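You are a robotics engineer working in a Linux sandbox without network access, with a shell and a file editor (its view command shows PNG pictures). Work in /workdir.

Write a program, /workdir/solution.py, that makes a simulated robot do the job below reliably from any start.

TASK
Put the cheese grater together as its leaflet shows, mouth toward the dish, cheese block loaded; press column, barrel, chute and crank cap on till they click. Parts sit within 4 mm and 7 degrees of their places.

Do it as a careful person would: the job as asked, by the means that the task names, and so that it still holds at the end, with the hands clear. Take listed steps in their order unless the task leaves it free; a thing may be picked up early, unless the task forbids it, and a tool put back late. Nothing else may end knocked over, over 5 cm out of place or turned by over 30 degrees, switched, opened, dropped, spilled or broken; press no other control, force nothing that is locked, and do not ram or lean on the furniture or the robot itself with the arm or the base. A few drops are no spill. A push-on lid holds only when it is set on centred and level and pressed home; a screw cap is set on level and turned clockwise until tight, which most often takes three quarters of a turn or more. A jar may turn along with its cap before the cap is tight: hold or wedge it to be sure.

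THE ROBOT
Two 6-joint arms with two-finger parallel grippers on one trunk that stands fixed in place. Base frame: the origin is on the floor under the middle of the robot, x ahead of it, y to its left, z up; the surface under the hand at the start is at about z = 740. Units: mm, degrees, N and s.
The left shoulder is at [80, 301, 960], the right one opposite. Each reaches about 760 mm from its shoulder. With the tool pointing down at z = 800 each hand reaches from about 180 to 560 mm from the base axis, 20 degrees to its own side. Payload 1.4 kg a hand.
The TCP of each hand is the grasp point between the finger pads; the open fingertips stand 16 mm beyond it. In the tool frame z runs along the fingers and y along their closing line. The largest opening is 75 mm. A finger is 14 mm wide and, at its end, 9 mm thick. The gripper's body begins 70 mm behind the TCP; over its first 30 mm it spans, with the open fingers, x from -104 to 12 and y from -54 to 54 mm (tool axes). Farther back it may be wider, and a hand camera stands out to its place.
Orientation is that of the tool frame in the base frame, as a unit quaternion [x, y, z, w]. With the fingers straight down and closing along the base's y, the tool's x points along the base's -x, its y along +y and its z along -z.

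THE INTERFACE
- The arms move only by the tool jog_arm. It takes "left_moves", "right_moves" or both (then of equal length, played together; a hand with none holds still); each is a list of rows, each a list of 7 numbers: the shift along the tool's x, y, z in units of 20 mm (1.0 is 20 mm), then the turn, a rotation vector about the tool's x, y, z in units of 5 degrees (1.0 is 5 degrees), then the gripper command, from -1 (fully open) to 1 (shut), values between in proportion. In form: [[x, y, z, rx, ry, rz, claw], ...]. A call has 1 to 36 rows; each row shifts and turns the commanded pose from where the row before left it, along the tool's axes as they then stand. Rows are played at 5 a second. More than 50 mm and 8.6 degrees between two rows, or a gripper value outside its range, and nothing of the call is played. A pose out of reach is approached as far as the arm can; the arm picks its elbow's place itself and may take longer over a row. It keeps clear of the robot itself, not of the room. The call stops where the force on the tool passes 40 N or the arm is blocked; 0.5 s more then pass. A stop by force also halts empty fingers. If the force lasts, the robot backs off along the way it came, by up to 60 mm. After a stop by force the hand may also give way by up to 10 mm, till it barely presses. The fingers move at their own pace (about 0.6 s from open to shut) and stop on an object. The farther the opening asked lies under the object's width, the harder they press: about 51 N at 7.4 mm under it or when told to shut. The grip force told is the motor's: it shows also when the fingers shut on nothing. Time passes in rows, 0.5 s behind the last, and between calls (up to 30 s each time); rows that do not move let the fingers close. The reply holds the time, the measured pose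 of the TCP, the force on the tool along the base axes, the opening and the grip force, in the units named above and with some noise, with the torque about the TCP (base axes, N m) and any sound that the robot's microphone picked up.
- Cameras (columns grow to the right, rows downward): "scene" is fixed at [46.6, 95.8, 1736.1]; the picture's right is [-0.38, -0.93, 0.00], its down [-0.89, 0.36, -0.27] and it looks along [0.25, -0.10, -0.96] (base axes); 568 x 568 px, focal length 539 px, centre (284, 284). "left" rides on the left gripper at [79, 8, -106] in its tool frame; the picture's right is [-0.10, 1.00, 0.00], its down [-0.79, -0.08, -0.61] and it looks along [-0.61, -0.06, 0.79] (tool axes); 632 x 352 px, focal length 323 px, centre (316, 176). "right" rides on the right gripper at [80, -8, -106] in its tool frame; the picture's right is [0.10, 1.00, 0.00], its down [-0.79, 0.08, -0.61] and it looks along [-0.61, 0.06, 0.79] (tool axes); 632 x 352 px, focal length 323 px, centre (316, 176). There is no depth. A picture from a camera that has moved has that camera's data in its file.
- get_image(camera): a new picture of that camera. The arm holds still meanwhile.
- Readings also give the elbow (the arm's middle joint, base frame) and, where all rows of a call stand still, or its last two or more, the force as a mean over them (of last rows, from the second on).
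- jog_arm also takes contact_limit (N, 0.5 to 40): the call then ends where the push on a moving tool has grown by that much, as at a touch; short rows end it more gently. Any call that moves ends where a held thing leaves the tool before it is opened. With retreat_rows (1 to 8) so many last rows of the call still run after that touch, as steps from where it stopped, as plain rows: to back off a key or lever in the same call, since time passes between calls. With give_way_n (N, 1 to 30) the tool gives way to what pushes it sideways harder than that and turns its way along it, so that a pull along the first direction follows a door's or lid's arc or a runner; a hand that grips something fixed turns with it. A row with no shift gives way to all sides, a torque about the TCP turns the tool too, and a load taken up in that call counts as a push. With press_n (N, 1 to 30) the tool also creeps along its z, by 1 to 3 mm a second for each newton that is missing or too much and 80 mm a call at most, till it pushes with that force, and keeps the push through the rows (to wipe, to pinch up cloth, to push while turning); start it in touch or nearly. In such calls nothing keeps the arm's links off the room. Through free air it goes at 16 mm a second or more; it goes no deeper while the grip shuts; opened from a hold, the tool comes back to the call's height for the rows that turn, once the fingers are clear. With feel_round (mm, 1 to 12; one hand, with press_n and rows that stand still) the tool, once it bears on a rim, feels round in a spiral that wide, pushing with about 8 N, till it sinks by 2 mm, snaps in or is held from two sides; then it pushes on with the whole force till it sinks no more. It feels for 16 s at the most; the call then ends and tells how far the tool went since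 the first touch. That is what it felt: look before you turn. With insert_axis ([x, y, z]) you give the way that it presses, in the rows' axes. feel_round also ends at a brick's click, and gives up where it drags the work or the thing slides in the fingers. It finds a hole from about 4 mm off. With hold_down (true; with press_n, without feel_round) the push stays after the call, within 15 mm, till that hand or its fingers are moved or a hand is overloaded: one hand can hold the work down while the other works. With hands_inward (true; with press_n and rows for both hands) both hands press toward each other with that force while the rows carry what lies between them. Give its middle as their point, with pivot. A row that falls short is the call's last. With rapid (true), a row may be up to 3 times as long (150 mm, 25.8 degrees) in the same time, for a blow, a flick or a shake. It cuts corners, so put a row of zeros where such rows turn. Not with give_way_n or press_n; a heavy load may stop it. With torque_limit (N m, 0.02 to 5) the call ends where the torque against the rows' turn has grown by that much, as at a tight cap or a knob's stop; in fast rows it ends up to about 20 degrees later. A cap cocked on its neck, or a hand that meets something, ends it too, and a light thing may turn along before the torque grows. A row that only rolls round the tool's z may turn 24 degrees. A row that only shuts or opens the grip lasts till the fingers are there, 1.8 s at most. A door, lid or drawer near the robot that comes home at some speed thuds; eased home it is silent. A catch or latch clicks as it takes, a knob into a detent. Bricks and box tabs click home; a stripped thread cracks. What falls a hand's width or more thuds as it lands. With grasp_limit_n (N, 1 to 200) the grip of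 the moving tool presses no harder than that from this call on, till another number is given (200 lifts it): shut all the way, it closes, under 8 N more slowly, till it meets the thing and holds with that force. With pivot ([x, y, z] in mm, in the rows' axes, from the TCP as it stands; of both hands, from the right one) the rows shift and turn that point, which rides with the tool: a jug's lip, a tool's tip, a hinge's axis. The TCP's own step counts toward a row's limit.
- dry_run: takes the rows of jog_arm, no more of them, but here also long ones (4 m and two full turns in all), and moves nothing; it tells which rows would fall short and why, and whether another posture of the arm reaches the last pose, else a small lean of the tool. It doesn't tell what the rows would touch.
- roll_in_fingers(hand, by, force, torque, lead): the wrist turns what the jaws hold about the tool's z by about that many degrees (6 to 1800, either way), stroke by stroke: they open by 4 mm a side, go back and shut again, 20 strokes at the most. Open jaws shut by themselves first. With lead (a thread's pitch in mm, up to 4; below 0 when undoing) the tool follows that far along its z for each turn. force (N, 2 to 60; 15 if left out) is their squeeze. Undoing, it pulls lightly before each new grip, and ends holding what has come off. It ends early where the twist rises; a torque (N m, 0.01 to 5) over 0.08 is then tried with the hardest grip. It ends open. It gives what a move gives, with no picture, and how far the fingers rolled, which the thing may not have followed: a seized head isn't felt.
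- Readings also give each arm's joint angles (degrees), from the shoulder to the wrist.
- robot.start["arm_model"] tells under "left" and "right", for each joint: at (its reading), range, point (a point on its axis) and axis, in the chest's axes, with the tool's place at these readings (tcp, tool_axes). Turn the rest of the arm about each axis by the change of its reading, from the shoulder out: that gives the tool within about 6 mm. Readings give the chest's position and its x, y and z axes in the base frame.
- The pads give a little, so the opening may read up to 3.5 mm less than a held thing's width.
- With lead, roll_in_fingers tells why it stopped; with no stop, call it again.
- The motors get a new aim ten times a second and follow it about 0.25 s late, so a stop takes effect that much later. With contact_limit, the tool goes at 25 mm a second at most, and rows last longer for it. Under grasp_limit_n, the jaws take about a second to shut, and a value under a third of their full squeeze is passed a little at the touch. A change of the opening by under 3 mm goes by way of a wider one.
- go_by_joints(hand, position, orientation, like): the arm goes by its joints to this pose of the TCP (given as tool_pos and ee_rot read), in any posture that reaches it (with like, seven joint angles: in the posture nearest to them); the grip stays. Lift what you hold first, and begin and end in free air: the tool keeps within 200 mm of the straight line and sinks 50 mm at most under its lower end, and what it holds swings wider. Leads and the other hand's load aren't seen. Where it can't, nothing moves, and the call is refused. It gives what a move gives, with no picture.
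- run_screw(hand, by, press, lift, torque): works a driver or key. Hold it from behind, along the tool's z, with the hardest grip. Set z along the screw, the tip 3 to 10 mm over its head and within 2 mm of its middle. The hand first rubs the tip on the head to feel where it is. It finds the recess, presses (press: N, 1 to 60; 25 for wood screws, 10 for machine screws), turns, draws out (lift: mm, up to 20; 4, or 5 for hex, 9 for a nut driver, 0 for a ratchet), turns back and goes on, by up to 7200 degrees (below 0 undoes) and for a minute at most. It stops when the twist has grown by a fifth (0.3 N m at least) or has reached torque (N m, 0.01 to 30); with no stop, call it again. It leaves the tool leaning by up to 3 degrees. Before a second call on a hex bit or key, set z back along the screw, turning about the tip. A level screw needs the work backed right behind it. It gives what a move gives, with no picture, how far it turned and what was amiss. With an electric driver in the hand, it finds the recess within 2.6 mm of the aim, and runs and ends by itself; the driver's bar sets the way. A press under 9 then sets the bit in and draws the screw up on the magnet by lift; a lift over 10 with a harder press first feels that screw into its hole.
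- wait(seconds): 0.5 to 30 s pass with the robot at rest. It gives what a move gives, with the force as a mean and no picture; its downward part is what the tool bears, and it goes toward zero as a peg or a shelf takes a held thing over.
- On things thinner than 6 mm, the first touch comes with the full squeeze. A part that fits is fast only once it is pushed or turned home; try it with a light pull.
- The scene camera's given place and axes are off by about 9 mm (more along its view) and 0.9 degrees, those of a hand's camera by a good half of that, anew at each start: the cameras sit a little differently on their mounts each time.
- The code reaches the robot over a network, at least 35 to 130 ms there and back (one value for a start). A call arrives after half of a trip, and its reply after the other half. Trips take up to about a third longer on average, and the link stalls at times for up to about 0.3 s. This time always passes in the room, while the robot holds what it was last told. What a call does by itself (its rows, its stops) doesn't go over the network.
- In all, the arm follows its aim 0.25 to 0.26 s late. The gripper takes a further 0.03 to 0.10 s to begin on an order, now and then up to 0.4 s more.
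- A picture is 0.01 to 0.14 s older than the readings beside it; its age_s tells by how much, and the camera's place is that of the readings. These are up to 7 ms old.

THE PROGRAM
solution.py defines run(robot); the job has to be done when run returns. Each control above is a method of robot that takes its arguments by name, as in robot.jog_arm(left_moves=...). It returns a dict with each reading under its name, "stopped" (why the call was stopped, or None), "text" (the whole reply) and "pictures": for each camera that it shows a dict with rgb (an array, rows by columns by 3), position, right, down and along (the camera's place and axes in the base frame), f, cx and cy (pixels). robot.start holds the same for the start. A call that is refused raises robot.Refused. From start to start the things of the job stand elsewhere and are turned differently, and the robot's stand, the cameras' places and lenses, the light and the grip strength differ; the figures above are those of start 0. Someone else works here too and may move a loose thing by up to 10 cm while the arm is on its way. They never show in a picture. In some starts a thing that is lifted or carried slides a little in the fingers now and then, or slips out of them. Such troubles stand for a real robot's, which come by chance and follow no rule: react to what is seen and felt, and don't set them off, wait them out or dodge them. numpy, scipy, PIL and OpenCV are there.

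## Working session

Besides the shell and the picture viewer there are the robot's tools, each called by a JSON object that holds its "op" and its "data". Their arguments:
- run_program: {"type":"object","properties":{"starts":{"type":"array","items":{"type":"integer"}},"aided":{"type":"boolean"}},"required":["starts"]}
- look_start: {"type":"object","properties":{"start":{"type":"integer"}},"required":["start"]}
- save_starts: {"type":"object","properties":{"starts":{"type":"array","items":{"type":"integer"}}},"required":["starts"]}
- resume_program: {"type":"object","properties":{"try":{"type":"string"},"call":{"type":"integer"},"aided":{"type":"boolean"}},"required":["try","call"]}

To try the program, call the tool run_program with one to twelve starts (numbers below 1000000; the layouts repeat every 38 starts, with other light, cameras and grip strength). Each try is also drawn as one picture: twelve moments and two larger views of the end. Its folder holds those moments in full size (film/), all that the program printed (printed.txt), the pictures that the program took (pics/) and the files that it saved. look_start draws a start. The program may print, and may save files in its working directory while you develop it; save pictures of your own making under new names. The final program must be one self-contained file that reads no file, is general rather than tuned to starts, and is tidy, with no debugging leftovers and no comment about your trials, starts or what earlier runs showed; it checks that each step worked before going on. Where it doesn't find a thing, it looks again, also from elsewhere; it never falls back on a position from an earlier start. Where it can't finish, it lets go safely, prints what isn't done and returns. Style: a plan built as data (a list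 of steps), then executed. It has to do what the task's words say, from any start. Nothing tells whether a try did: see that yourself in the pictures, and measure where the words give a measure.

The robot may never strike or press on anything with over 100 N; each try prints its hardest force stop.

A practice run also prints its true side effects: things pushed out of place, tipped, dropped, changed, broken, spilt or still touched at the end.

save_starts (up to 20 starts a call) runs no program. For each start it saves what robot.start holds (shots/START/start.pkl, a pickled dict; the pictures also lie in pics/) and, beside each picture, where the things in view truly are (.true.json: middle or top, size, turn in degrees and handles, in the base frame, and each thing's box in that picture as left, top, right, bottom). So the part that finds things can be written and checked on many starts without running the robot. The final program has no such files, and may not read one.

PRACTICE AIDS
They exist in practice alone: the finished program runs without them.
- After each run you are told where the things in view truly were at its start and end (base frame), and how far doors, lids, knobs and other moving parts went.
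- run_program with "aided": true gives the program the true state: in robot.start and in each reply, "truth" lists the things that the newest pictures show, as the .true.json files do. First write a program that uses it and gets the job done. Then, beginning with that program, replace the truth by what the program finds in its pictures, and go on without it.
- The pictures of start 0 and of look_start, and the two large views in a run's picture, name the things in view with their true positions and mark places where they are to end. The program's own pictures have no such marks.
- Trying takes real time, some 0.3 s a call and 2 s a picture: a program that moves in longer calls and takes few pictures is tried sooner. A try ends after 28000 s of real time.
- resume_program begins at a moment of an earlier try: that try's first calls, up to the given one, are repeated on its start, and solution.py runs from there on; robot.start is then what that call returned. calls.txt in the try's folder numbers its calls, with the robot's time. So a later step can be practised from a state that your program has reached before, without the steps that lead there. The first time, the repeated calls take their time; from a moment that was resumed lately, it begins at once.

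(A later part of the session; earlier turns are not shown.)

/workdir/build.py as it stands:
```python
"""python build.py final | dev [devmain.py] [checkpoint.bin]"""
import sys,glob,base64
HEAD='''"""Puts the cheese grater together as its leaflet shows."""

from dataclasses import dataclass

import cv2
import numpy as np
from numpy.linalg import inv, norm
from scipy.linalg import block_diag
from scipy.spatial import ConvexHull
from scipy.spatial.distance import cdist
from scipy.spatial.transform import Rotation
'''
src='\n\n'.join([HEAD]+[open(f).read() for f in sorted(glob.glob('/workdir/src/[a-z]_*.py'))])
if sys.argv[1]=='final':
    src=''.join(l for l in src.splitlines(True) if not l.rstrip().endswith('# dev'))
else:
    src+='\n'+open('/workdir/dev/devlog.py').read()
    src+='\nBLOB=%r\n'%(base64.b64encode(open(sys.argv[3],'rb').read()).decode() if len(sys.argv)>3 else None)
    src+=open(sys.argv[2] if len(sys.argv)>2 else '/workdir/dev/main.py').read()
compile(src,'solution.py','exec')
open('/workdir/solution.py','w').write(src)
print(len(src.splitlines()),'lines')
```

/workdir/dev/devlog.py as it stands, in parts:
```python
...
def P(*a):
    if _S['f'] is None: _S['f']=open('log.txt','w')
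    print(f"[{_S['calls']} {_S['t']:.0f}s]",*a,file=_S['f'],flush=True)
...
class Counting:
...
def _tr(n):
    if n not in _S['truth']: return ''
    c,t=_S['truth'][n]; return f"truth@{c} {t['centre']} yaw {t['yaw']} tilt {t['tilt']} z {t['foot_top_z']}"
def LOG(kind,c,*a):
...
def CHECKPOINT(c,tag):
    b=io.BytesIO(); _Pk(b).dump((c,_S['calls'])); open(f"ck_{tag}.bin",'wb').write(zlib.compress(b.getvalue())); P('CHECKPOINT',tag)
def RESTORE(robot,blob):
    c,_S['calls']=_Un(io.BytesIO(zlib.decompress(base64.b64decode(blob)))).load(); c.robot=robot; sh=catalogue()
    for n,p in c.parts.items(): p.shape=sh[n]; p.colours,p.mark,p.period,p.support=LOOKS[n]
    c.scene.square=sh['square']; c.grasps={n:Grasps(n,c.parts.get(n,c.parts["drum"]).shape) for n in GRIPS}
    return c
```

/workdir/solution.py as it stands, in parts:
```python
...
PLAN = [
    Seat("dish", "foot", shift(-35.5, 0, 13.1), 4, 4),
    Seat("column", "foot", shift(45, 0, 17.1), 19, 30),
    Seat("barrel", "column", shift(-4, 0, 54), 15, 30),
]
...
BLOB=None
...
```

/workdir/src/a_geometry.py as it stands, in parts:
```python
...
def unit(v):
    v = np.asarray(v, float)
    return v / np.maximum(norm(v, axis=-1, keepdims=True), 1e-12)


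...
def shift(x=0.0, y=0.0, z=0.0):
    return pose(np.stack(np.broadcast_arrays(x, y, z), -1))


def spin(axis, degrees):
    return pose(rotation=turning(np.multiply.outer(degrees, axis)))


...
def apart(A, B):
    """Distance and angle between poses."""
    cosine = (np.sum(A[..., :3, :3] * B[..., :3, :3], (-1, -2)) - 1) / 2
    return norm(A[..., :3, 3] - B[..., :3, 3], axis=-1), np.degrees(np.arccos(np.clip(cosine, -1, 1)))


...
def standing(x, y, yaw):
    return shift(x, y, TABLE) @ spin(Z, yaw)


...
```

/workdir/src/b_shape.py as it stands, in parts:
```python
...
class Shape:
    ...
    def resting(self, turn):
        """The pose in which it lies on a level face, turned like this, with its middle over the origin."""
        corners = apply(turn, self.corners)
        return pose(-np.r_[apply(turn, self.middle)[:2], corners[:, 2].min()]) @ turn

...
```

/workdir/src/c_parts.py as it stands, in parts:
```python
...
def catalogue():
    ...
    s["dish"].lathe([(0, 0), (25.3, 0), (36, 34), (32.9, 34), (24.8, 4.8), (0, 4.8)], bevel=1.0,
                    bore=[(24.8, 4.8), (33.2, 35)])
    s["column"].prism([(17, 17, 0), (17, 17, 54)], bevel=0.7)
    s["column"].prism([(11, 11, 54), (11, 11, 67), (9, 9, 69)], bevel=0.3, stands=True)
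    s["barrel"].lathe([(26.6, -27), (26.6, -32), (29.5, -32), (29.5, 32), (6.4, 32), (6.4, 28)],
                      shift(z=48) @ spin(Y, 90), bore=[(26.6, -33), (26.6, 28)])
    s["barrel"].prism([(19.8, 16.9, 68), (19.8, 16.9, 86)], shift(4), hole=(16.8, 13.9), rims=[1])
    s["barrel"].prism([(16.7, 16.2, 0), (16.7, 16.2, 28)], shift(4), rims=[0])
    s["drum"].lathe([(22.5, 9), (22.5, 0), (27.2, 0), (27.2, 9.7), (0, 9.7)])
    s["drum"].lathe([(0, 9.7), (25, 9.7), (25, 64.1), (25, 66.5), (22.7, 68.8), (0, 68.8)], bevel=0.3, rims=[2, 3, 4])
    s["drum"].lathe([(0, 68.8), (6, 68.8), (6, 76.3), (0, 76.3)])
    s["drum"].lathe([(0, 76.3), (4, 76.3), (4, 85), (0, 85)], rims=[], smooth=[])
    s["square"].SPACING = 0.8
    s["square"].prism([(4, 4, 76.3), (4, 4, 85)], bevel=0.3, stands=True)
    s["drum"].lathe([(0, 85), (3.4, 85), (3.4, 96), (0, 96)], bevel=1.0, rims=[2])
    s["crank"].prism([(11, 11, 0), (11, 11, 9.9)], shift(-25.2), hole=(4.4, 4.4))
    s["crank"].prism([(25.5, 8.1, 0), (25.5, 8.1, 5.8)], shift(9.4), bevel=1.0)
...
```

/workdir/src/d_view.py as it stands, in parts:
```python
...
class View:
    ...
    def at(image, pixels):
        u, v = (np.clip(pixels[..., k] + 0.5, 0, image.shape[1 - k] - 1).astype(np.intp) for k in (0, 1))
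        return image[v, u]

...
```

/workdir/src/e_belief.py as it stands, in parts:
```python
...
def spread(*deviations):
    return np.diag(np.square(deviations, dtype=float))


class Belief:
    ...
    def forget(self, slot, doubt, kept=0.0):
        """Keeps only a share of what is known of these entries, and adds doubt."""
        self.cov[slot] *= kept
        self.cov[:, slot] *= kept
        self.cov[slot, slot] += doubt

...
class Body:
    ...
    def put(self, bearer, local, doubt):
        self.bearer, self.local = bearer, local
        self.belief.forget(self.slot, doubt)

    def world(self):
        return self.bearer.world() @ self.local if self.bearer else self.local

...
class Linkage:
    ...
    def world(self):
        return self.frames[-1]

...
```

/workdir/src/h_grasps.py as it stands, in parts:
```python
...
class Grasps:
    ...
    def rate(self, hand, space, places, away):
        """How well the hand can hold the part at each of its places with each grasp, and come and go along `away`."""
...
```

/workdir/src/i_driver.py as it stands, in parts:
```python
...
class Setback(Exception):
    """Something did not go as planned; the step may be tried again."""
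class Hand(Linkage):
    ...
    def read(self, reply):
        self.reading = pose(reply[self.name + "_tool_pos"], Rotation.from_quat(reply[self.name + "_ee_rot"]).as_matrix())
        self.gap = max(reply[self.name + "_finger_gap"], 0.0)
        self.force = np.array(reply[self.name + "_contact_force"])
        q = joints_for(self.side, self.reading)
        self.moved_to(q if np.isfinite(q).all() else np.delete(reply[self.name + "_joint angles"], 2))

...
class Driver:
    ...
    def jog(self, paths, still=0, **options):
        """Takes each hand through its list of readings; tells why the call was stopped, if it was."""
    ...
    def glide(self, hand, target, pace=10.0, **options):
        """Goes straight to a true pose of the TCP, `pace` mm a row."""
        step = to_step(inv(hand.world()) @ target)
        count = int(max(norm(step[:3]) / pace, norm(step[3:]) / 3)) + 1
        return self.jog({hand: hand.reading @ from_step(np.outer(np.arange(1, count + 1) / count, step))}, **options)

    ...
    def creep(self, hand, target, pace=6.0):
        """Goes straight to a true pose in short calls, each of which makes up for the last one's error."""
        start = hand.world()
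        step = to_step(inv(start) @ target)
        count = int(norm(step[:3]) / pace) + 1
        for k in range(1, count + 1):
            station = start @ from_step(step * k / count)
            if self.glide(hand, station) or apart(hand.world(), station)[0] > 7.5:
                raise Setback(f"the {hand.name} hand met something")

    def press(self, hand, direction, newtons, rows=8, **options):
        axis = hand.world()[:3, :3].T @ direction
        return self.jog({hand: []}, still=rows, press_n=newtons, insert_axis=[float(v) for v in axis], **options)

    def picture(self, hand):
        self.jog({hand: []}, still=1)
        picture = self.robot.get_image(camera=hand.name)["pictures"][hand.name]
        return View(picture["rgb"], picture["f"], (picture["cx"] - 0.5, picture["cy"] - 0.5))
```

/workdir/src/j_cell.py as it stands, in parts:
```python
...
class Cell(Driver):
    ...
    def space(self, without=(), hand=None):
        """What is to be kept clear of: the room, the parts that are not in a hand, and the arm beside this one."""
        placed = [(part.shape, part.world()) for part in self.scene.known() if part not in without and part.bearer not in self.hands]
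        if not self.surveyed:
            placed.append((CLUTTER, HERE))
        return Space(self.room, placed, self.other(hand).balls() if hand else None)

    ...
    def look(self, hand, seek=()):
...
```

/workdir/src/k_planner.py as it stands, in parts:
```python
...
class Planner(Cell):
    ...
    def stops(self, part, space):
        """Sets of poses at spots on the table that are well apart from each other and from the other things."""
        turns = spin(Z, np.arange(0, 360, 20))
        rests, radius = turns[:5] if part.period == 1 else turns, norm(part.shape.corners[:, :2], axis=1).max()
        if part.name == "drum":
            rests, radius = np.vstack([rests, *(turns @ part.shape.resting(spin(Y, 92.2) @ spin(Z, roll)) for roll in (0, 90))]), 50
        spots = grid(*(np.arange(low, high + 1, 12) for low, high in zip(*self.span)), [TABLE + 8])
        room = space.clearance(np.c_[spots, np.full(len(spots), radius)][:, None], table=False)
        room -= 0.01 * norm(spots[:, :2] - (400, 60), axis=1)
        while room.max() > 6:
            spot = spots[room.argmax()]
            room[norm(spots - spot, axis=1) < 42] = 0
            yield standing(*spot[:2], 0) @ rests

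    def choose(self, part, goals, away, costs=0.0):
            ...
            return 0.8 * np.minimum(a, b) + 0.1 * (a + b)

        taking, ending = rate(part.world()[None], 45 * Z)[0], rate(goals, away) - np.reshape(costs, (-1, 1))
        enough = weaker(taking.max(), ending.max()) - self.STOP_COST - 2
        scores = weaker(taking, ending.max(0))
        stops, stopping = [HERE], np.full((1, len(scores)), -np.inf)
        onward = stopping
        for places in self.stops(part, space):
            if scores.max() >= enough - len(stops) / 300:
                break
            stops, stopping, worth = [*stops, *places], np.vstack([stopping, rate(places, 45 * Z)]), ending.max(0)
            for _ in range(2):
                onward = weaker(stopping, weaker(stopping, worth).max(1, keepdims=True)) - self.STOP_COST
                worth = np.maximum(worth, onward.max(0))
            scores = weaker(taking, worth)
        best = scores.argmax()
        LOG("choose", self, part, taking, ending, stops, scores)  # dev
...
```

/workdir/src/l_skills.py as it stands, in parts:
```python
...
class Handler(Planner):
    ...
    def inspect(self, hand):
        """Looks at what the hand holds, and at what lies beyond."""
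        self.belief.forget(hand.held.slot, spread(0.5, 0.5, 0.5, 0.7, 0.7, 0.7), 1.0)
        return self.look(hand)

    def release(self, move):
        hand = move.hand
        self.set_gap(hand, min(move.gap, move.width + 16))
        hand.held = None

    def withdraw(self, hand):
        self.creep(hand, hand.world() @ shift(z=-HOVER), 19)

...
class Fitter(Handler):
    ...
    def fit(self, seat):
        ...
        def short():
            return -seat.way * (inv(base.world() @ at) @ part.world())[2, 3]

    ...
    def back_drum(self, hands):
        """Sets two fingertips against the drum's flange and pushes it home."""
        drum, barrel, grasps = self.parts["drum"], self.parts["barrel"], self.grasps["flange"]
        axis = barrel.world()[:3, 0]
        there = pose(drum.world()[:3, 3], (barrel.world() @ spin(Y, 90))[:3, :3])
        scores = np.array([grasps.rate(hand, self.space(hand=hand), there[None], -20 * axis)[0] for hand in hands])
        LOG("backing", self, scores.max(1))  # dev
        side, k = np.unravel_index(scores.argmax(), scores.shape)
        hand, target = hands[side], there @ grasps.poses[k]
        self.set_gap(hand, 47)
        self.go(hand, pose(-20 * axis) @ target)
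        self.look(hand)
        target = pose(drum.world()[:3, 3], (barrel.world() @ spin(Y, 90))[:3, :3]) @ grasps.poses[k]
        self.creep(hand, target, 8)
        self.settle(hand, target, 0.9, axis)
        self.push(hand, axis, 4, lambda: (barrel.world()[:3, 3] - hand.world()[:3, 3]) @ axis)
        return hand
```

```bash
cd /workdir; L=runs/012_start0/log.txt; grep -v ' jog' $L | cut -c1-230 | head -60; grep ' jog' $L | tail -16 | cut -c1-200
```

```text
[183 0s] CHECKPOINT barrel
[183 0s] CHOOSE barrel [509.6 299.2 740.1] yaw -96 tilt 0  take 37 end 37 direct 32 stops 1 score 33
[187 228s] LOOK l barrel:0.74/395/4 foot:0.83/140/3 drum:0.60/121/0 dish:0.61/71/1 cap:0.72/49/0 | miss [] lost []
[192 232s] LOOK l barrel:0.73/398/6 foot:0.82/131/0 dish:0.69/78/4 drum:0.68/60/1 cap:0.68/59/1 | miss [] lost []
[200 240s] LOOK l barrel:0.75/326/0 foot:0.78/171/0 drum:0.58/97/0 dish:0.60/70/1 cap:0.68/59/1 | miss [] lost []
[200 240s]    held [   4.5   -0.1   49.4   -0.3 -179.6    0.1]
[203 245s] LOOK l barrel:0.78/326/0 foot:0.88/41/0 crank:0.75/205/1 pusher:0.73/195/0 column:0.68/39/0 cheese:0.80/26/0 | miss [] lost []
[203 245s]    held [   4.6   -0.    49.4   -0.4 -179.5    0.2]
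[208 249s] LOOK l barrel:0.78/326/0 foot:0.84/40/1 crank:0.75/204/1 column:0.65/34/1 pusher:0.79/179/1 cheese:0.76/51/0 | miss [] lost []
[208 249s]    held [   4.7    0.    49.3   -0.4 -179.5    0.2]
[211 253s] push 4 9.169194998387525
[212 255s] push 4 8.57218829111423
[212 255s] PRESS 4 [-0.9  0.8  8.6  0.2  0.1  0.3] F [-0.1 -1.4  5.6] heard 
[213 257s] push 8 4.929991206237673
[214 260s] push 8 4.924015453302445
[214 260s] PRESS 8 [-0.6  0.3  4.9  0.2  0.1  0.2] F [-0.2  0.8  8.2] heard 
[215 262s] push 13 2.9080795806117976
[216 264s]    text: heard: snap
[216 264s] push 13 0.20337298707124774
[216 264s] PRESS 13 [-0.9  0.5  0.2  0.4  0.1  0.2] F [ 1.3 -1.2 14.5] heard heard: snap
[218 265s] LOOK l barrel:0.78/326/0 foot:0.83/38/2 chute:0.77/27/0 column:0.76/24/0 crank:0.74/204/2 pusher:0.79/142/0 cheese:0.76/79/0 | miss [] lost []
[218 265s]    held [   4.7   -0.    49.3   -0.4 -179.5    0.2]
[224 270s] LOOK l barrel:0.79/394/4 chute:0.72/190/1 foot:0.91/43/1 crank:0.77/205/0 pusher:0.74/190/0 cheese:0.78/95/0 hopper:0.47/88/0 drum:0.46/26/0 | miss [] lost []
[224 270s] SEATED barrel [-0.7  0.6  0.7  0.7  0.6  0. ] truth@224 [272.0, 60.0, 856.0] yaw -90.0 tilt 0 z [813.0, 900.0] | truth@224 [272.0, 101.0, 758.0] yaw -90.0 tilt 0 z [740.0, 776.0]
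[224 270s] CHECKPOINT drum
[227 276s] LOOK l drum:0.57/355/7 foot:0.73/155/1 column:0.79/125/2 crank:0.77/94/0 pusher:0.70/58/1 dish:0.81/40/3 barrel:0.77/32/0 cheese:0.84/21/0 | miss [] lost []
[227 276s] square -21.0 0.15923061256584686
[230 281s] LOOK l drum:0.58/284/3 pusher:0.82/148/1 | miss [] lost []
[230 281s] square -15.0 0.14241482656115384
[233 287s] LOOK l drum:0.54/291/4 cap:0.83/60/1 | miss [] lost []
[233 287s] square -27.0 0.2034035284536541
[233 287s] ROLLED [508.7  73.4 739.9] yaw -116 tilt 0 x [-25.4 -51.4  -0.1] truth@233 [517.0, 74.0, 788.0] yaw -111.0 tilt 0 z [740.0, 836.0]
[233 287s] CHOOSE drum [508.7  73.4 739.9] yaw -116 tilt 0 truth@233 [517.0, 74.0, 788.0] yaw -111.0 tilt 0 z [740.0, 836.0] take 37 end 37 direct -inf stops 1313 score 23
[237 295s] LOOK l drum:0.58/332/3 pusher:0.78/196/1 crank:0.85/51/0 | miss [] lost []
[241 298s] LOOK l drum:0.62/329/1 pusher:0.78/169/1 crank:0.80/67/0 | miss [] lost []
[249 305s] LOOK l drum:0.58/239/0 pusher:0.75/194/2 | miss [] lost []
[249 305s]    held [  28.1    0.1   44.1  110.  -110.   -29.8]
[252 311s] LOOK l drum:0.61/239/1 cap:0.85/59/2 | miss [] lost []
[252 311s]    held [  28.5    0.    43.9  110.  -110.   -29.9]
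[263 323s] LOOK l drum:0.58/304/4 cap:0.86/60/2 | miss [] lost []
[267 333s] LOOK l drum:0.78/179/3 foot:0.81/105/0 dish:0.75/73/1 cap:0.79/59/0 | miss [] lost []
[267 333s] square 9.0 0.21521461898972566
[270 337s] LOOK l drum:0.65/373/5 crank:0.71/134/1 | miss [] lost []
[270 337s] square 9.0 0.19427003573150156
[273 343s] LOOK l drum:0.55/284/3 | miss [] lost []
[273 343s] square -3.0 0.12986402770631436
[273 343s] ROLLED [509.5 308.7 740. ] yaw -83 tilt 0 x [  7.  -56.9  -0.1] truth@273 [522.0, 308.0, 788.0] yaw 5.0 tilt 0 z [740.0, 836.0]
[273 343s] CHOOSE drum [509.5 308.7 740. ] yaw -83 tilt 0 truth@273 [522.0, 308.0, 788.0] yaw 5.0 tilt 0 z [740.0, 836.0] take 37 end 37 direct -inf stops 1354 score 23
[277 350s] LOOK l drum:0.62/371/2 | miss [] lost []
[282 354s] LOOK l drum:0.63/356/1 | miss [] lost []
[292 362s] LOOK l drum:0.66/236/1 | miss [] lost []
[292 362s]    held [   7.2   -0.    47.9  122.  -122.2  -10.4]
[295 367s] LOOK l drum:0.71/236/0 cap:0.86/59/0 | miss [] lost []
[295 367s]    held [   7.3   -0.2   47.8  122.  -122.2  -10.6]
[301 375s] Traceback (most recent call last):
  File "solution.py", line 1682, in run
    CHECKPOINT(f,seat.part); f.fit(seat)
                             ~~~~~^^^^^^
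  File "solution.py", line 1503, in fit
    move = self.fetch(seat)
[284 355s]  jog l 1 sum [ 0.1  0.6  6.7  0.  -0.1  0.1] at [508.1 308.5 804.9] F [ 0.1 -0.9  1.6] gap 72.1  
[285 356s]  jog l 1 sum [ 1.  -0.1  6.9 -0.2  0.1 -0.2] at [506.9 307.5 797.6] F [ 0.  -0.2  2. ] gap 72.1  
[286 357s]  jog l 1 sum [-1.6  1.   6.  -0.1 -0.1 -0.1] at [508.4 308.4 791.2] F [-5.5 -1.1  1. ] gap 72.1  
[287 358s]  jog l 1 sum [-0.8  0.2 -0.4 -0.  -0.2 -0. ] at [511.  308.9 791.8] F [0.5 0.2 0.8] gap 72.1  
[288 359s]  jog l 1 sum [ 1.   0.  -0.3 -0.1  0.1  0. ] at [509.4 309.1 789.7] F [ 4.6 -0.3  0.4] gap 72.1  
[289 360s]  jog l 3 sum [-0.  0.  0.  0.  0. -0.] at [508.5 308.4 789.2] F [ 6.1 -0.6  1.6] gap 49.0 {'grasp_limit_n': 200} 
[290 362s]  jog l 5 sum [ -7.9   0.  -44.3  -0.    0.    0. ] at [512.6 309.9 830.3] F [ 0.2 -0.3 -2.5] gap 49.0  
[291 362s]  jog l 1 sum [ 0.  0.  0.  0. -0.  0.] at [511.4 309.9 830.4] F [ 0.2 -0.8 -2.9] gap 49.0  
[293 367s]  jog l 17 sum [ 38.4  -1.2  -6.8 -12.3   0.2 -82.1] at [474.8 283.2 835.2] F [ 4.7  0.4 -1.5] gap 49.0  
[294 367s]  jog l 1 sum [-0. -0.  0.  0. -0. -0.] at [474.8 283.2 835.2] F [ 4.7  0.4 -1. ] gap 49.0  
[296 369s]  jog l 2 sum [ 1.9  0.4 13.8 -0.1 -0.2 -0.3] at [471.8 282.8 826.3] F [0.1 0.6 1.5] gap 49.0  
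[297 370s]  jog l 2 sum [ 2.4 -2.5 18.9  0.4 -0.4 -0.3] at [472.7 283.9 805.8] F [-2.5  0.8  0.5] gap 49.0  
[298 371s]  jog l 2 sum [ 2.3 -1.2 12.3 -0.3  0.  -0. ] at [473.9 284.3 793.2] F [-4.2  0.8  0.9] gap 49.0  
[299 372s]  jog l 5 sum [ 0. -0.  0.  0.  0.  0.] at [475.  284.2 788.5] F [-0.5 -0.3  3.1] gap 49.0 {'press_n': 3, 'insert_axis': [0.17654605526796271, -0.005103871238639605, 0.9842791478374926]} 
[300 374s]  jog l 3 sum [ 0.  0.  0. -0. -0. -0.] at [475.2 284.2 789.1] F [ 0.6 -0.5 -0.3] gap 65.9  
[301 375s]  jog l 2 sum [  0.   -0.  -18.3  -0.    0.    0. ] at [477.6 281.5 799.9] F [ 0.3  0.6 -2.5] gap 65.9  
```

```bash
cd /workdir; export OMP_NUM_THREADS=1 OPENBLAS_NUM_THREADS=1; cat > dev/pl.py <<'E'
from fake import *
f=RESTORE(None,base64.b64encode(open('/workdir/runs/012_start0/ck_drum.bin','rb').read())); P_=f.parts; d=P_['drum']; G=f.grasps['drum']
tilt=np.degrees(np.arccos(-G.poses[:,2,2])); under=G.poses[:,2,0]<0
for xy in ((508.7,73.4),(509.5,308.7),(420,100),(450,200)):
  for yaw in (-116,-83,-90,-100,-70,-45):
    sp=f.space([d]); r=np.array([G.rate(h,sp,standing(*xy,yaw)[None],45*Z)[0] for h in f.hands])
    print(xy,yaw,[(t,u,np.round(r[:,(np.abs(tilt-t)<1)&(under==u)].max(1)).tolist()) for t in (54,60) for u in (True,)])
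lie=spin(Z,np.arange(0,360,20))@d.shape.resting(spin(Y,92.2))
for xy in ((420,100),(500,280)):
  for h in f.hands:
    r=G.rate(h,sp,standing(*xy,0)@lie,45*Z); print(xy,h.name,np.round(r[:,(np.abs(tilt-54)<1)&under].max(1)),np.round(r[:,tilt>89].max(1)))
E
cd dev; python pl.py
```

```text
(508.7, 73.4) -116 [(54, True, [37.0, 37.0]), (60, True, [31.0, 31.0])]
(508.7, 73.4) -83 [(54, True, [37.0, 35.0]), (60, True, [31.0, 31.0])]
(508.7, 73.4) -90 [(54, True, [37.0, 34.0]), (60, True, [31.0, 31.0])]
(508.7, 73.4) -100 [(54, True, [37.0, 37.0]), (60, True, [30.0, 30.0])]
(508.7, 73.4) -70 [(54, True, [37.0, -inf]), (60, True, [31.0, -inf])]
(508.7, 73.4) -45 [(54, True, [37.0, 32.0]), (60, True, [31.0, -inf])]
(509.5, 308.7) -116 [(54, True, [37.0, -inf]), (60, True, [31.0, -inf])]
(509.5, 308.7) -83 [(54, True, [37.0, -inf]), (60, True, [31.0, -inf])]
(509.5, 308.7) -90 [(54, True, [37.0, -inf]), (60, True, [31.0, -inf])]
(509.5, 308.7) -100 [(54, True, [37.0, -inf]), (60, True, [28.0, -inf])]
(509.5, 308.7) -70 [(54, True, [37.0, -inf]), (60, True, [31.0, -inf])]
(509.5, 308.7) -45 [(54, True, [37.0, -inf]), (60, True, [31.0, -inf])]
(420, 100) -116 [(54, True, [-inf, 34.0]), (60, True, [-inf, 28.0])]
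(420, 100) -83 [(54, True, [37.0, 36.0]), (60, True, [31.0, 26.0])]
(420, 100) -90 [(54, True, [37.0, 37.0]), (60, True, [31.0, 27.0])]
(420, 100) -100 [(54, True, [37.0, 37.0]), (60, True, [30.0, 31.0])]
(420, 100) -70 [(54, True, [37.0, 37.0]), (60, True, [31.0, 31.0])]
(420, 100) -45 [(54, True, [33.0, -inf]), (60, True, [-inf, -inf])]
(450, 200) -116 [(54, True, [37.0, 37.0]), (60, True, [31.0, 28.0])]
(450, 200) -83 [(54, True, [28.0, -inf]), (60, True, [-inf, 27.0])]
(450, 200) -90 [(54, True, [32.0, 32.0]), (60, True, [-inf, 31.0])]
(450, 200) -100 [(54, True, [37.0, 37.0]), (60, True, [31.0, 30.0])]
(450, 200) -70 [(54, True, [32.0, -inf]), (60, True, [-inf, -inf])]
(450, 200) -45 [(54, True, [37.0, 32.0]), (60, True, [31.0, 31.0])]
(420, 100) left [-inf -inf -inf  37.  37. -inf -inf -inf -inf -inf -inf -inf -inf -inf -inf -inf -inf -inf] [37. 37. 37. 37. 37. 37. 37. 37. 37. 37. 37. 37. 37. 37. 37. 37. 37. 37.]
(420, 100) right [-inf -inf -inf -inf -inf -inf -inf -inf -inf -inf -inf -inf -inf -inf -inf  18. -inf -inf] [-inf -inf  29.  37.  37.  37. -inf -inf -inf -inf -inf -inf -inf -inf -inf -inf -inf  17.]
(500, 280) left [-inf -inf -inf -inf -inf -inf -inf -inf -inf -inf -inf -inf  34.  37. -inf -inf -inf -inf] [37. 37. 37. 37. 37. 37. 37. 37. 37. 37. 37. 37. 37. 37. 37. 37. 37. 37.]
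(500, 280) right [-inf -inf -inf -inf -inf -inf -inf -inf -inf -inf -inf -inf -inf -inf -inf -inf -inf -inf] [-inf -inf -inf -inf -inf -inf -inf -inf -inf -inf -inf -inf -inf -inf -inf -inf -inf -inf]
```

```bash
cd /workdir; export OMP_NUM_THREADS=1 OPENBLAS_NUM_THREADS=1; python - <<'E'
def sub(f,a,b):
    s=open(f).read(); assert a in s,(f,a); open(f,'w').write(s.replace(a,b))
sub('src/k_planner.py','''            rests, radius = np.vstack([rests, *(turns @ part.shape.resting(spin(Y, 92.2) @ spin(Z, roll)) for roll in (0, 90))]), 50
''','''            lying = turns[:, None] @ part.shape.resting(spin(Y, 92.2)) @ spin(Z, (0, 90, 180, 270))
            rests, radius = np.vstack([rests, *lying]), 50
''')
sub('src/k_planner.py','len(stops) / 300','len(stops) / 400')
sub('src/i_driver.py','''            if self.glide(hand, station) or apart(hand.world(), station)[0] > 7.5:
''','''            stopped = self.glide(hand, station)
            if stopped or hand.force @ unit(start[:3, 3] - target[:3, 3]) > 15 and apart(hand.world(), station)[0] > 4:
''')
E
cat > dev/main.py <<'E'
def run(robot):
    robot=Counting(robot)
    try:
        f=RESTORE(robot,BLOB)
        for seat in PLAN[3:]:
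            if seat.part=='cap': continue
            CHECKPOINT(f,seat.part); f.fit(seat)
            if seat.part=='drum':
                CHECKPOINT(f,'back'); h=f.back_drum(f.hands); f.belief.forget(f.parts['drum'].slot,spread(1,1,6,1,1,1),1.0); f.withdraw(h); f.look(h); LOG('seated',f,f.parts['drum'],seat.at)
        CHECKPOINT(f,'end')
    except Exception: P(traceback.format_exc()); print(traceback.format_exc()[-200:])
E
python build.py dev dev/main.py runs/012_start0/ck_drum.bin;  timeout 500 python dev/fake.py | grep drum;  grep 'CHOOSE drum' /tmp/fk/log.txt; grep -n -B1 -A1 '^22[34] ' runs/012_start0/calls.txt; head -3 runs/012_start0/calls.txt
```

```text
1688 lines
drum 2.431342124938965
[110 0s] CHOOSE drum [517.  74. 740.] yaw -110 tilt 0  take 37 end 37 direct -inf stops 232 score 28
[133 0s] CHOOSE drum [422.   91.5 767.6] yaw -144 tilt 92  take 37 end 37 direct 35 stops 1 score 35
222-222 269.7 s jog_arm
223:223 270.5 s jog_arm
224:224 270.6 s get_image
225-225 274.8 s jog_arm
1 1.1 s jog_arm
2 1.2 s get_image
3 3.0 s jog_arm
```

{"op": "resume_program", "data": {"try": "012_start0", "call": 224, "aided": true}}

```text
start 0: the program ran to its end; ended at 500 s after 182 calls; force stops 0; side effects: g drum is still touched; picture: runs/013_start0/film.png
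truly, at the start (base frame, mm): grater foot middle [272.0, 101.0, 758.0], turned -90.0 degrees; cheese dish middle [391.0, 176.0, 757.0], turned 102.0 degrees; grater drum middle [517.0, 74.0, 788.0], turned -111.0 degrees; grater crank middle [414.0, -1.0, 759.0], turned 148.0 degrees; cheese block middle [311.0, -155.0, 758.0], turned 77.0 degrees; cheese pusher middle [517.0, -130.0, 771.0], turned 15.0 degrees; grater column middle [254.0, 239.0, 774.0], turned 165.0 degrees; grater barrel middle [518.0, 299.0, 783.0], turned -96.0 degrees; crank cap middle [410.0, 351.0, 747.0], turned 65.0 degrees; feed chute middle [293.0, -88.0, 761.0], turned 164.0 degrees; cast iron pot middle [335.0, -485.0, 778.0], turned -90.0 degrees; mill hopper middle [365.0, -280.0, 770.0], turned 0.0 degrees; cross bar middle [530.0, -460.0, 751.0], turned -180.0 degrees; sieve disc middle [300.0, -665.0, 751.0], turned 90.0 degrees; mill paddle middle [435.0, -670.0, 786.0], turned 120.0 degrees; mill crank middle [535.0, -641.0, 760.0], turned -90.0 degrees
truly, at the end (base frame, mm): grater foot middle [272.0, 101.0, 758.0], turned -90.0 degrees; cheese dish middle [272.0, 136.0, 770.0], turned 75.0 degrees; grater drum middle [272.0, 60.0, 861.0], turned -177.0 degrees; grater crank middle [414.0, -1.0, 759.0], turned 148.0 degrees; cheese block middle [311.0, -155.0, 758.0], turned 77.0 degrees; cheese pusher middle [517.0, -130.0, 771.0], turned 15.0 degrees; grater column middle [272.0, 56.0, 793.0], turned 0.0 degrees; grater barrel middle [272.0, 62.0, 856.0], turned -90.0 degrees; feed chute middle [293.0, -88.0, 761.0], turned 164.0 degrees; mill hopper middle [365.0, -280.0, 770.0], turned 0.0 degrees; cast iron pot middle [335.0, -485.0, 778.0], turned -90.0 degrees
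eep(hand, target, 8)
    ~~~~~~~~~~^^^^^^^^^^^^^^^^^
  File "solution.py", line 1195, in creep
    raise Setback(f"the {hand.name} hand met something")
<run_path>.Setback: the left hand met something
```

```bash
cd /workdir; L=runs/013_start0/log.txt; grep -v ' jog' $L | cut -c1-200 | sed 's/| miss \[\] lost \[\]//' | head -120; grep ' jog' $L | tail -6 | cut -c1-200
```

```text
[224 0s] CHECKPOINT drum
[227 274s] LOOK l drum:0.58/357/7 foot:0.71/159/0 crank:0.76/94/0 pusher:0.71/60/1 dish:0.88/45/2 barrel:0.83/33/0 cheese:0.78/22/1 
[227 274s] square -21.0 0.1469210403946431
[230 280s] LOOK l drum:0.59/285/3 pusher:0.83/148/1 
[230 280s] square -15.0 0.10806535203829254
[233 286s] LOOK l drum:0.55/292/4 cap:0.84/60/0 
[233 286s] square -25.0 0.1637057366850237
[233 286s] ROLLED [509.3  73.9 739.9] yaw -116 tilt 0 x [-25.4 -51.4  -0.1] truth@233 [517.0, 74.0, 788.0] yaw -111.0 tilt 0 z [740.0, 836.0]
[233 286s] CHOOSE drum [509.3  73.9 739.9] yaw -116 tilt 0 truth@233 [517.0, 74.0, 788.0] yaw -111.0 tilt 0 z [740.0, 836.0] take 37 end 37 direct -inf stops 540 score 26
[237 293s] LOOK l drum:0.62/245/1 pusher:0.74/172/3 crank:0.80/57/1 
[243 298s] LOOK l drum:0.66/232/1 pusher:0.84/145/2 
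[251 305s] LOOK l drum:0.61/199/1 pusher:0.72/156/1 
[251 305s]    held [ 43.2  -0.5  30.4  95.2 -94.2 -49.2]
[254 312s] LOOK l drum:0.57/199/0 foot:0.74/161/3 dish:0.77/98/4 
[254 312s]    held [ 43.4  -0.5  30.1  95.1 -94.2 -49.3]
[264 323s] LOOK l drum:0.60/250/4 foot:0.78/124/2 
[268 331s] LOOK l foot:0.81/193/2 drum:0.67/319/3 column:0.70/124/2 dish:0.72/136/4 barrel:0.78/128/1 crank:0.78/131/1 pusher:0.84/108/1 chute:0.76/94/1 
[268 331s] square -15.0 0.16216150678700775
[271 336s] LOOK l drum:0.65/346/4 foot:0.61/252/3 dish:0.74/160/3 crank:0.64/139/1 
[271 336s] square 5.0 0.13012906769808064
[274 341s] LOOK l drum:0.64/316/2 foot:0.82/170/1 chute:0.70/233/3 column:0.73/123/1 hopper:0.69/132/9 dish:0.75/99/2 cheese:0.68/79/1 crank:0.82/69/0 barrel:0.63/50/1 
[274 341s] square -15.0 0.24404221864747677
[274 341s] ROLLED [373.9  88.6 767.5] yaw -41 tilt 92 x [ 11.3  -9.8 -55.3] truth@274 [408.0, 129.0, 765.0] yaw -34.0 tilt 92 z [732.0, 798.0]
[274 341s] CHOOSE drum [373.9  88.6 767.5] yaw -41 tilt 92 truth@274 [408.0, 129.0, 765.0] yaw -34.0 tilt 92 z [732.0, 798.0] take 37 end 37 direct -inf stops 155 score 28
[277 348s] LOOK l drum:0.60/245/0 crank:0.65/171/11 foot:0.66/146/2 dish:0.79/106/1 pusher:0.82/26/3 
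[281 351s] LOOK l drum:0.57/239/7 crank:0.68/180/2 foot:0.57/143/1 dish:0.78/66/2 
[289 358s] LOOK l crank:0.68/205/1 foot:0.64/176/1 drum:0.64/120/7 dish:0.74/130/1 pusher:0.86/61/5 
[289 358s]    held [   3.8   -0.9   11.8   -0.7 -121.7   -1.1]
[292 367s] LOOK l dish:0.73/184/4 foot:0.75/118/1 drum:0.68/109/9 
[292 367s]    held [   2.6   -0.5   13.1   -0.4 -122.7   -0.7]
[303 379s] LOOK l drum:0.60/246/4 dish:0.78/208/4 foot:0.76/114/0 
[307 388s] LOOK l drum:0.55/345/2 dish:0.77/115/0 
[307 388s] square 9.0 0.32259982474691706
[310 392s] LOOK l drum:0.63/337/2 foot:0.72/119/9 dish:0.62/96/0 
[310 392s] square 13.0 0.259965962244276
[313 396s] LOOK l drum:0.56/298/2 foot:0.58/100/1 dish:0.79/86/0 
[313 396s] square 9.0 0.3130996526897999
[313 396s] ROLLED [408.6 177.9 767.5] yaw -0 tilt 92 x [ 11.1  -0.  -56.2] truth@313 [408.0, 132.0, 766.0] yaw 168.0 tilt 92 z [732.0, 799.0]
[313 396s] CHOOSE drum [408.6 177.9 767.5] yaw -0 tilt 92 truth@313 [408.0, 132.0, 766.0] yaw 168.0 tilt 92 z [732.0, 799.0] take 37 end 37 direct 35 stops 1 score 35
[316 404s] LOOK l foot:0.78/297/2 drum:0.72/298/15 crank:0.73/170/0 hopper:0.75/201/1 dish:0.74/110/5 chute:0.72/136/1 cheese:0.80/61/0 barrel:0.92/20/0 
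[320 407s] LOOK l hopper:0.74/375/3 foot:0.66/256/9 drum:0.70/289/11 crank:0.72/140/0 chute:0.77/156/1 dish:0.71/92/2 cheese:0.74/62/0 
[329 416s] LOOK l foot:0.68/250/1 dish:0.69/244/5 drum:0.66/229/3 hopper:0.71/201/2 chute:0.67/119/3 cheese:0.79/56/0 pusher:0.83/44/2 
[329 416s]    held [  4.1  -0.1   6.5   0.3 -60.7   0.1]
[332 420s] LOOK l foot:0.92/156/3 dish:0.72/219/7 hopper:0.77/97/2 barrel:0.71/168/2 drum:0.65/228/2 crank:0.74/202/0 pusher:0.81/198/2 
[332 420s]    held [  4.   -0.3   6.7  -0.1 -61.5  -0.1]
[337 424s] LOOK l foot:0.93/132/0 dish:0.73/253/5 barrel:0.73/166/1 hopper:0.75/73/0 drum:0.69/229/0 crank:0.69/201/0 pusher:0.83/199/1 
[337 424s]    held [  4.1  -0.2   6.7  -0.2 -61.5  -0.1]
[341 429s] push 4 40.36114769070703
[342 431s] push 4 23.837144167752882
[343 433s] push 4 5.093018541840635
[343 433s] PRESS 4 [-0.2  0.6 -5.1  0.3 -0.2 -0. ] F [-2.7  1.7  1.3] heard 
[344 436s] push 8 1.380066063116061
[344 436s] PRESS 8 [ 0.9 -0.4 -1.4  0.   2.4 -0.1] F [-2.1  9.1  6.7] heard 
[346 436s] LOOK l barrel:0.65/175/5 hopper:0.74/50/0 drum:0.57/152/6 foot:0.96/97/2 column:0.75/64/0 pusher:0.80/198/5 crank:0.65/196/0 dish:0.67/70/2 
[346 436s]    held [  3.7  -0.2   7.   -0.2 -61.5  -0.1]
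[352 442s] LOOK l hopper:0.77/369/2 drum:0.53/161/8 chute:0.59/29/0 barrel:0.60/346/1 foot:0.73/75/1 crank:0.66/200/5 pusher:0.84/197/2 column:0.54/78/1 
[352 442s] SEATED drum [0.  2.1 7.8 2.  1.3 0.7] truth@352 [271.0, 59.0, 860.0] yaw -179.0 tilt 91 z [831.0, 889.0] | truth@352 [272.0, 60.0, 856.0] yaw -89.0 tilt 1 z [813.0, 900.0]
[352 442s] CHECKPOINT back
[352 442s] backing [-inf -inf]
[356 451s] LOOK l  
[406 500s] Traceback (most recent call last):
  File "solution.py", line 1686, in run
    CHECKPOINT(f,'back'); h=f.back_drum(f.hands); f.belief.forget(f.parts['drum'].slot,spread(1,1,6,1,1,1),1.0); f.withdraw(h); f.look(h); LOG('seated',f,f.parts['drum'],seat.at)
                            ~~~~~~~~~~~^^^^^^^^^
  File "solution.py", line 1555, in back_drum
    self.creep(hand, target, 8)
    ~~~~~~~~~~^^^^^^^^^^^^^^^^^
  File "solution.py", line 1195, in creep
    raise Setback(f"the {hand.name} hand met something")
<run_path>.Setback: the left hand met something

[401 495s]  jog l 1 sum [ 8.3 -2.3  2.1  0.1 -2.   2.1] at [287.2 115.4 904.4] F [ 0.3 -0.5  0.3] gap 47.0  
[402 496s]  jog l 2 sum [15.7 -5.8  3.1  0.3 -1.6  2.2] at [278.9 114.4 889.2] F [0.2 0.6 5.2] gap 47.1  
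[403 497s]  jog l 1 sum [ 7.2 -1.8  3.1 -0.5 -1.5  1.6] at [278.9 114.2 889.2] F [-0.9  1.   3.7] gap 47.1  
[404 498s]  jog l 2 sum [14.4 -5.   3.7 -0.6 -1.1  2.1] at [267.2 113.6 876.3] F [-1.3  1.5  5.7] gap 46.9  
[405 499s]  jog l 2 sum [ 8.1  2.9  3.8 -1.8 -0.8  2.5] at [267.2 113.6 876.1] F [-1.2  1.2  5.1] gap 46.8  
[406 500s]  jog l 2 sum [15.  -0.5  4.7 -1.7 -0.4  3.2] at [265.8 111.6 872.6] F [-1.   5.  17.3] gap 48.4  
```

```bash
cd /workdir; cat > dev/mont.py <<'E'
import sys,cv2,numpy as np,os
d=sys.argv[1]; ims=[]
for n in sys.argv[2:]:
    im=cv2.imread(f'{d}/look_{int(n):04d}.jpg'); s=1.0 if len(sys.argv)<=3 else .62
    im=cv2.resize(im,None,fx=s,fy=s,interpolation=cv2.INTER_AREA); cv2.putText(im,n,(5,18),0,.6,(0,0,255),2); ims.append(im)
if len(ims)>1 and len(ims)%2: ims.append(ims[0]*0)
cv2.imwrite('/workdir/view/a.png',ims[0] if len(ims)==1 else np.vstack([np.hstack(ims[k:k+2]) for k in range(0,len(ims),2)]))
E
rm -f view/a.png; python dev/mont.py runs/013_start0 316 337 346 352; sed -n '/^\[337/,/^\[352/p' runs/013_start0/log.txt | grep jog | cut -c1-150
```

```text
[338 425s]  jog l 1 sum [-4.1 -1.5  3.1  0.4  0.4  0.3] at [262.9 159.8 869. ] F [-1.9  1.9 -1.2] gap 52.6  
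[339 426s]  jog l 1 sum [ 0.9  0.6 -0.3 -0.1  0.3 -0.1] at [263.4 160.3 869.1] F [-1.9  0.5  0.3] gap 52.6  
[340 427s]  jog l 1 sum [ 0.6  0.3 -0.1 -0.1  0.2  0. ] at [263.9 161.4 869. ] F [-1.7  1.2  0. ] gap 52.6  
[341 429s]  jog l 8 sum [ 0. -0.  0. -0. -0.  0.] at [264.1 139.1 868.7] F [-2.1  1.3  0.3] gap 52.6 {'press_n': 4, 'insert_axis': [-0.875189614370721
[342 431s]  jog l 8 sum [ 0.  0.  0. -0.  0. -0.] at [263.8 122.6 868.5] F [-2.8  2.6 -0.9] gap 52.6 {'press_n': 4, 'insert_axis': [-0.875707748357553
[343 433s]  jog l 8 sum [ 0. -0.  0.  0.  0. -0.] at [264.9 103.8 868.7] F [-2.7  1.7  1.3] gap 52.6 {'press_n': 4, 'insert_axis': [-0.873537490248601
[344 436s]  jog l 8 sum [ 0.  0.  0.  0. -0. -0.] at [263.9  99.7 867.6] F [-2.1  9.1  6.7] gap 52.6 {'press_n': 8, 'insert_axis': [-0.875388440545319
[345 436s]  jog l 1 sum [ 0.  0.  0. -0. -0.  0.] at [263.8  99.7 867.6] F [-2.3  8.1  7.1] gap 52.6  
[347 438s]  jog l 3 sum [ 0.  0. -0. -0. -0.  0.] at [268.6  91.8 868.7] F [-1.4  2.1  0.1] gap 70.8  
[348 439s]  jog l 2 sum [  0.    0.  -18.3  -0.    0.    0. ] at [270.7  97.  884.1] F [-0.3 -0.9 -2. ] gap 70.8  
[349 441s]  jog l 3 sum [  2.5  -2.5 -20.7   0.4   0.4   0.4] at [267.  110.1 901.2] F [-1.3 -0.8 -1.7] gap 70.8  
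[350 442s]  jog l 2 sum [ -1.    0.5 -17.7   0.1  -0.2   0.3] at [269.6 117.2 917.6] F [ 0.6 -1.6 -3.1] gap 70.8  
[351 442s]  jog l 1 sum [ 0.  0.  0. -0.  0. -0.] at [267.9 118.4 917.5] F [-0.7 -2.3 -2.2] gap 70.8  
```

View /workdir/view/a.png

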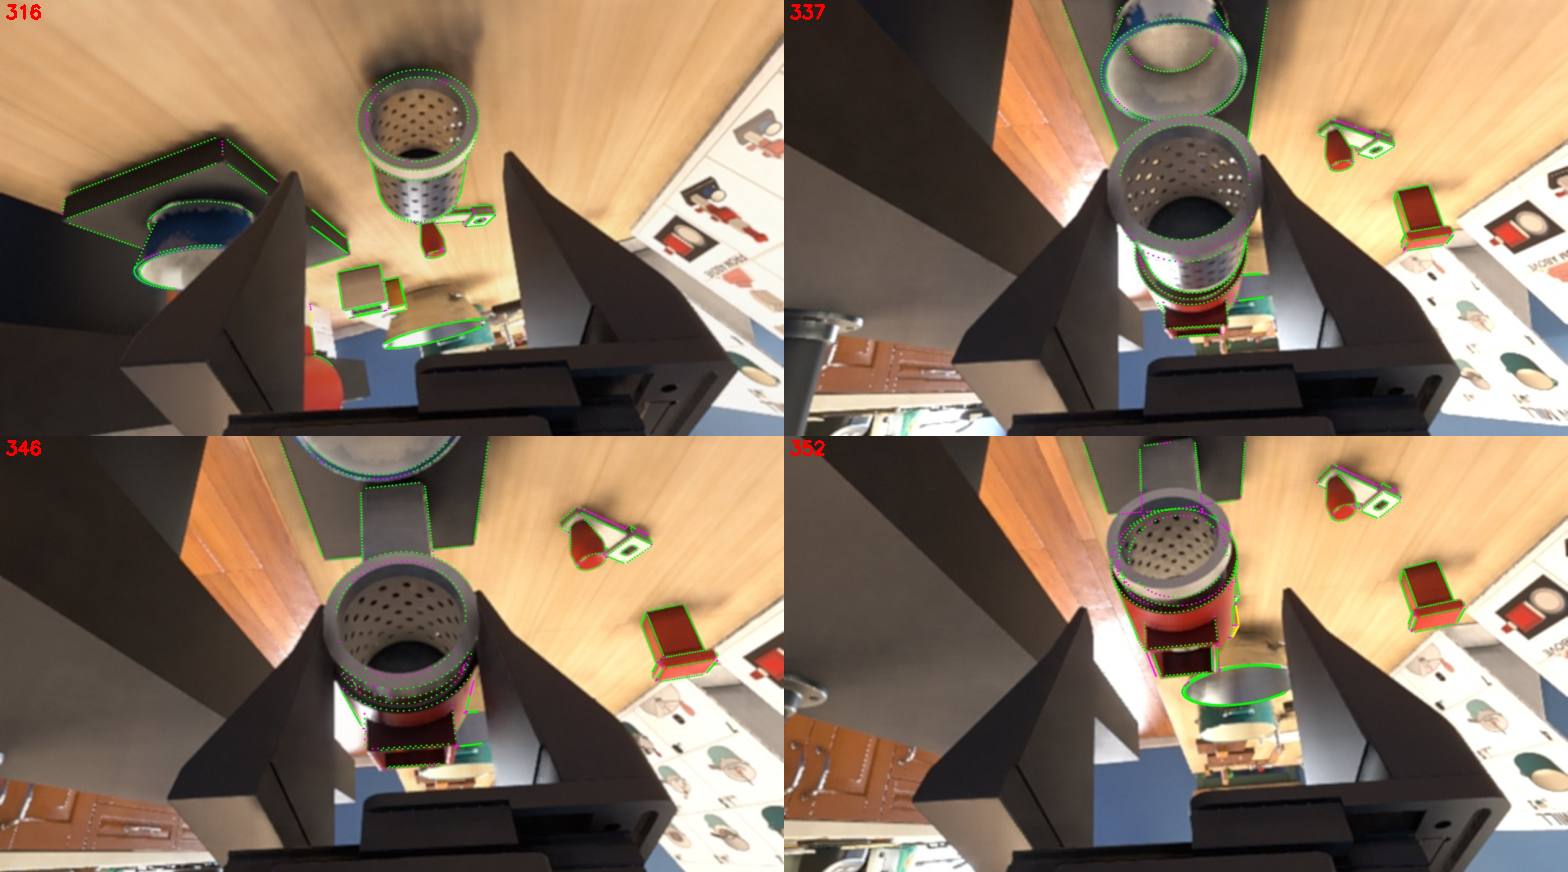

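```bash
cd /workdir
python - <<'E'
def sub(f,a,b):
    s=open(f).read(); assert a in s,(f,a); open(f,'w').write(s.replace(a,b))
sub('src/i_driver.py','''    def picture(self''','''    def relax(self, hand):
        """Lets the hand give way till it hardly presses."""
        self.jog({hand: []}, still=6, give_way_n=1.5)

    def picture(self''')
sub('src/l_skills.py','''        self.look(hand)
        self.release(move)
        part.put(base, inv(base.world()) @ part.world(), spread(1, 1, 3, 1.5, 1.5, 3))
''','''        self.relax(hand)
        self.look(hand)
        part.put(base, at @ shift(z=-seat.way * short()), spread(1, 1, 3, 1.5, 1.5, 3))
        self.release(move)
''')
sub('src/l_skills.py','''        side, k = np.unravel''','''        if scores.max() == -np.inf:
            raise Setback("no hand gets behind the drum")
        side, k = np.unravel''')
sub('src/c_parts.py','[(22.5, 9), (22.5, 0),','[(21.7, 9), (21.7, 0),')
E
cat > dev/main.py <<'E'
def run(robot):
    robot=Counting(robot)
    try:
        f=RESTORE(robot,BLOB); d=f.parts['drum']; d.put(f.parts['barrel'],PLAN[3].at@shift(z=-5),spread(1,1,3,1,1,1)); f.look(f.hands[0]); LOG('seated',f,d,PLAN[3].at)
        h=f.back_drum(f.hands); f.press(h,f.parts['barrel'].world()[:3,0],7); f.look(h); P(_tr('drum'),_tr('barrel')); f.relax(h); f.belief.forget(d.slot,spread(1,1,6,1,1,1),1.0); f.withdraw(h); f.look(h); LOG('seated',f,d,PLAN[3].at)
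        for seat in PLAN[4:]:
            if seat.part=='cap': break
            CHECKPOINT(f,seat.part); f.fit(seat)
        CHECKPOINT(f,'end')
    except Exception: P(traceback.format_exc()); print(traceback.format_exc()[-200:])
E
python build.py dev dev/main.py runs/013_start0/ck_back.bin
```

```text
1694 lines
```

{"op": "resume_program", "data": {"try": "013_start0", "call": 352, "aided": true}}

```text
start 0: the program ran to its end; ended at 578 s after 116 calls; force stops 0; side effects: none; picture: runs/014_start0/film.png
truly, at the start (base frame, mm): grater foot middle [272.0, 101.0, 758.0], turned -90.0 degrees; cheese dish middle [391.0, 176.0, 757.0], turned 102.0 degrees; grater drum middle [517.0, 74.0, 788.0], turned -111.0 degrees; grater crank middle [414.0, -1.0, 759.0], turned 148.0 degrees; cheese block middle [311.0, -155.0, 758.0], turned 77.0 degrees; cheese pusher middle [517.0, -130.0, 771.0], turned 15.0 degrees; grater column middle [254.0, 239.0, 774.0], turned 165.0 degrees; grater barrel middle [518.0, 299.0, 783.0], turned -96.0 degrees; crank cap middle [410.0, 351.0, 747.0], turned 65.0 degrees; feed chute middle [293.0, -88.0, 761.0], turned 164.0 degrees; cast iron pot middle [335.0, -485.0, 778.0], turned -90.0 degrees; mill hopper middle [365.0, -280.0, 770.0], turned 0.0 degrees; cross bar middle [530.0, -460.0, 751.0], turned -180.0 degrees; sieve disc middle [300.0, -665.0, 751.0], turned 90.0 degrees; mill paddle middle [435.0, -670.0, 786.0], turned 120.0 degrees; mill crank middle [535.0, -641.0, 760.0], turned -90.0 degrees
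truly, at the end (base frame, mm): grater foot middle [272.0, 101.0, 758.0], turned -90.0 degrees; cheese dish middle [272.0, 136.0, 770.0], turned 75.0 degrees; grater drum middle [272.0, 61.0, 860.0], turned -178.0 degrees; grater crank middle [274.0, 9.0, 834.0], turned 70.0 degrees; cheese pusher middle [517.0, -130.0, 771.0], turned 15.0 degrees; grater column middle [272.0, 56.0, 793.0], turned 0.0 degrees; grater barrel middle [272.0, 61.0, 856.0], turned -88.0 degrees; crank cap middle [410.0, 351.0, 747.0], turned 65.0 degrees; feed chute middle [293.0, -88.0, 761.0], turned 164.0 degrees; mill hopper middle [365.0, -280.0, 770.0], turned 0.0 degrees; cheese grater leaflet middle [714.0, -17.0, 873.0], turned -90.0 degrees
```

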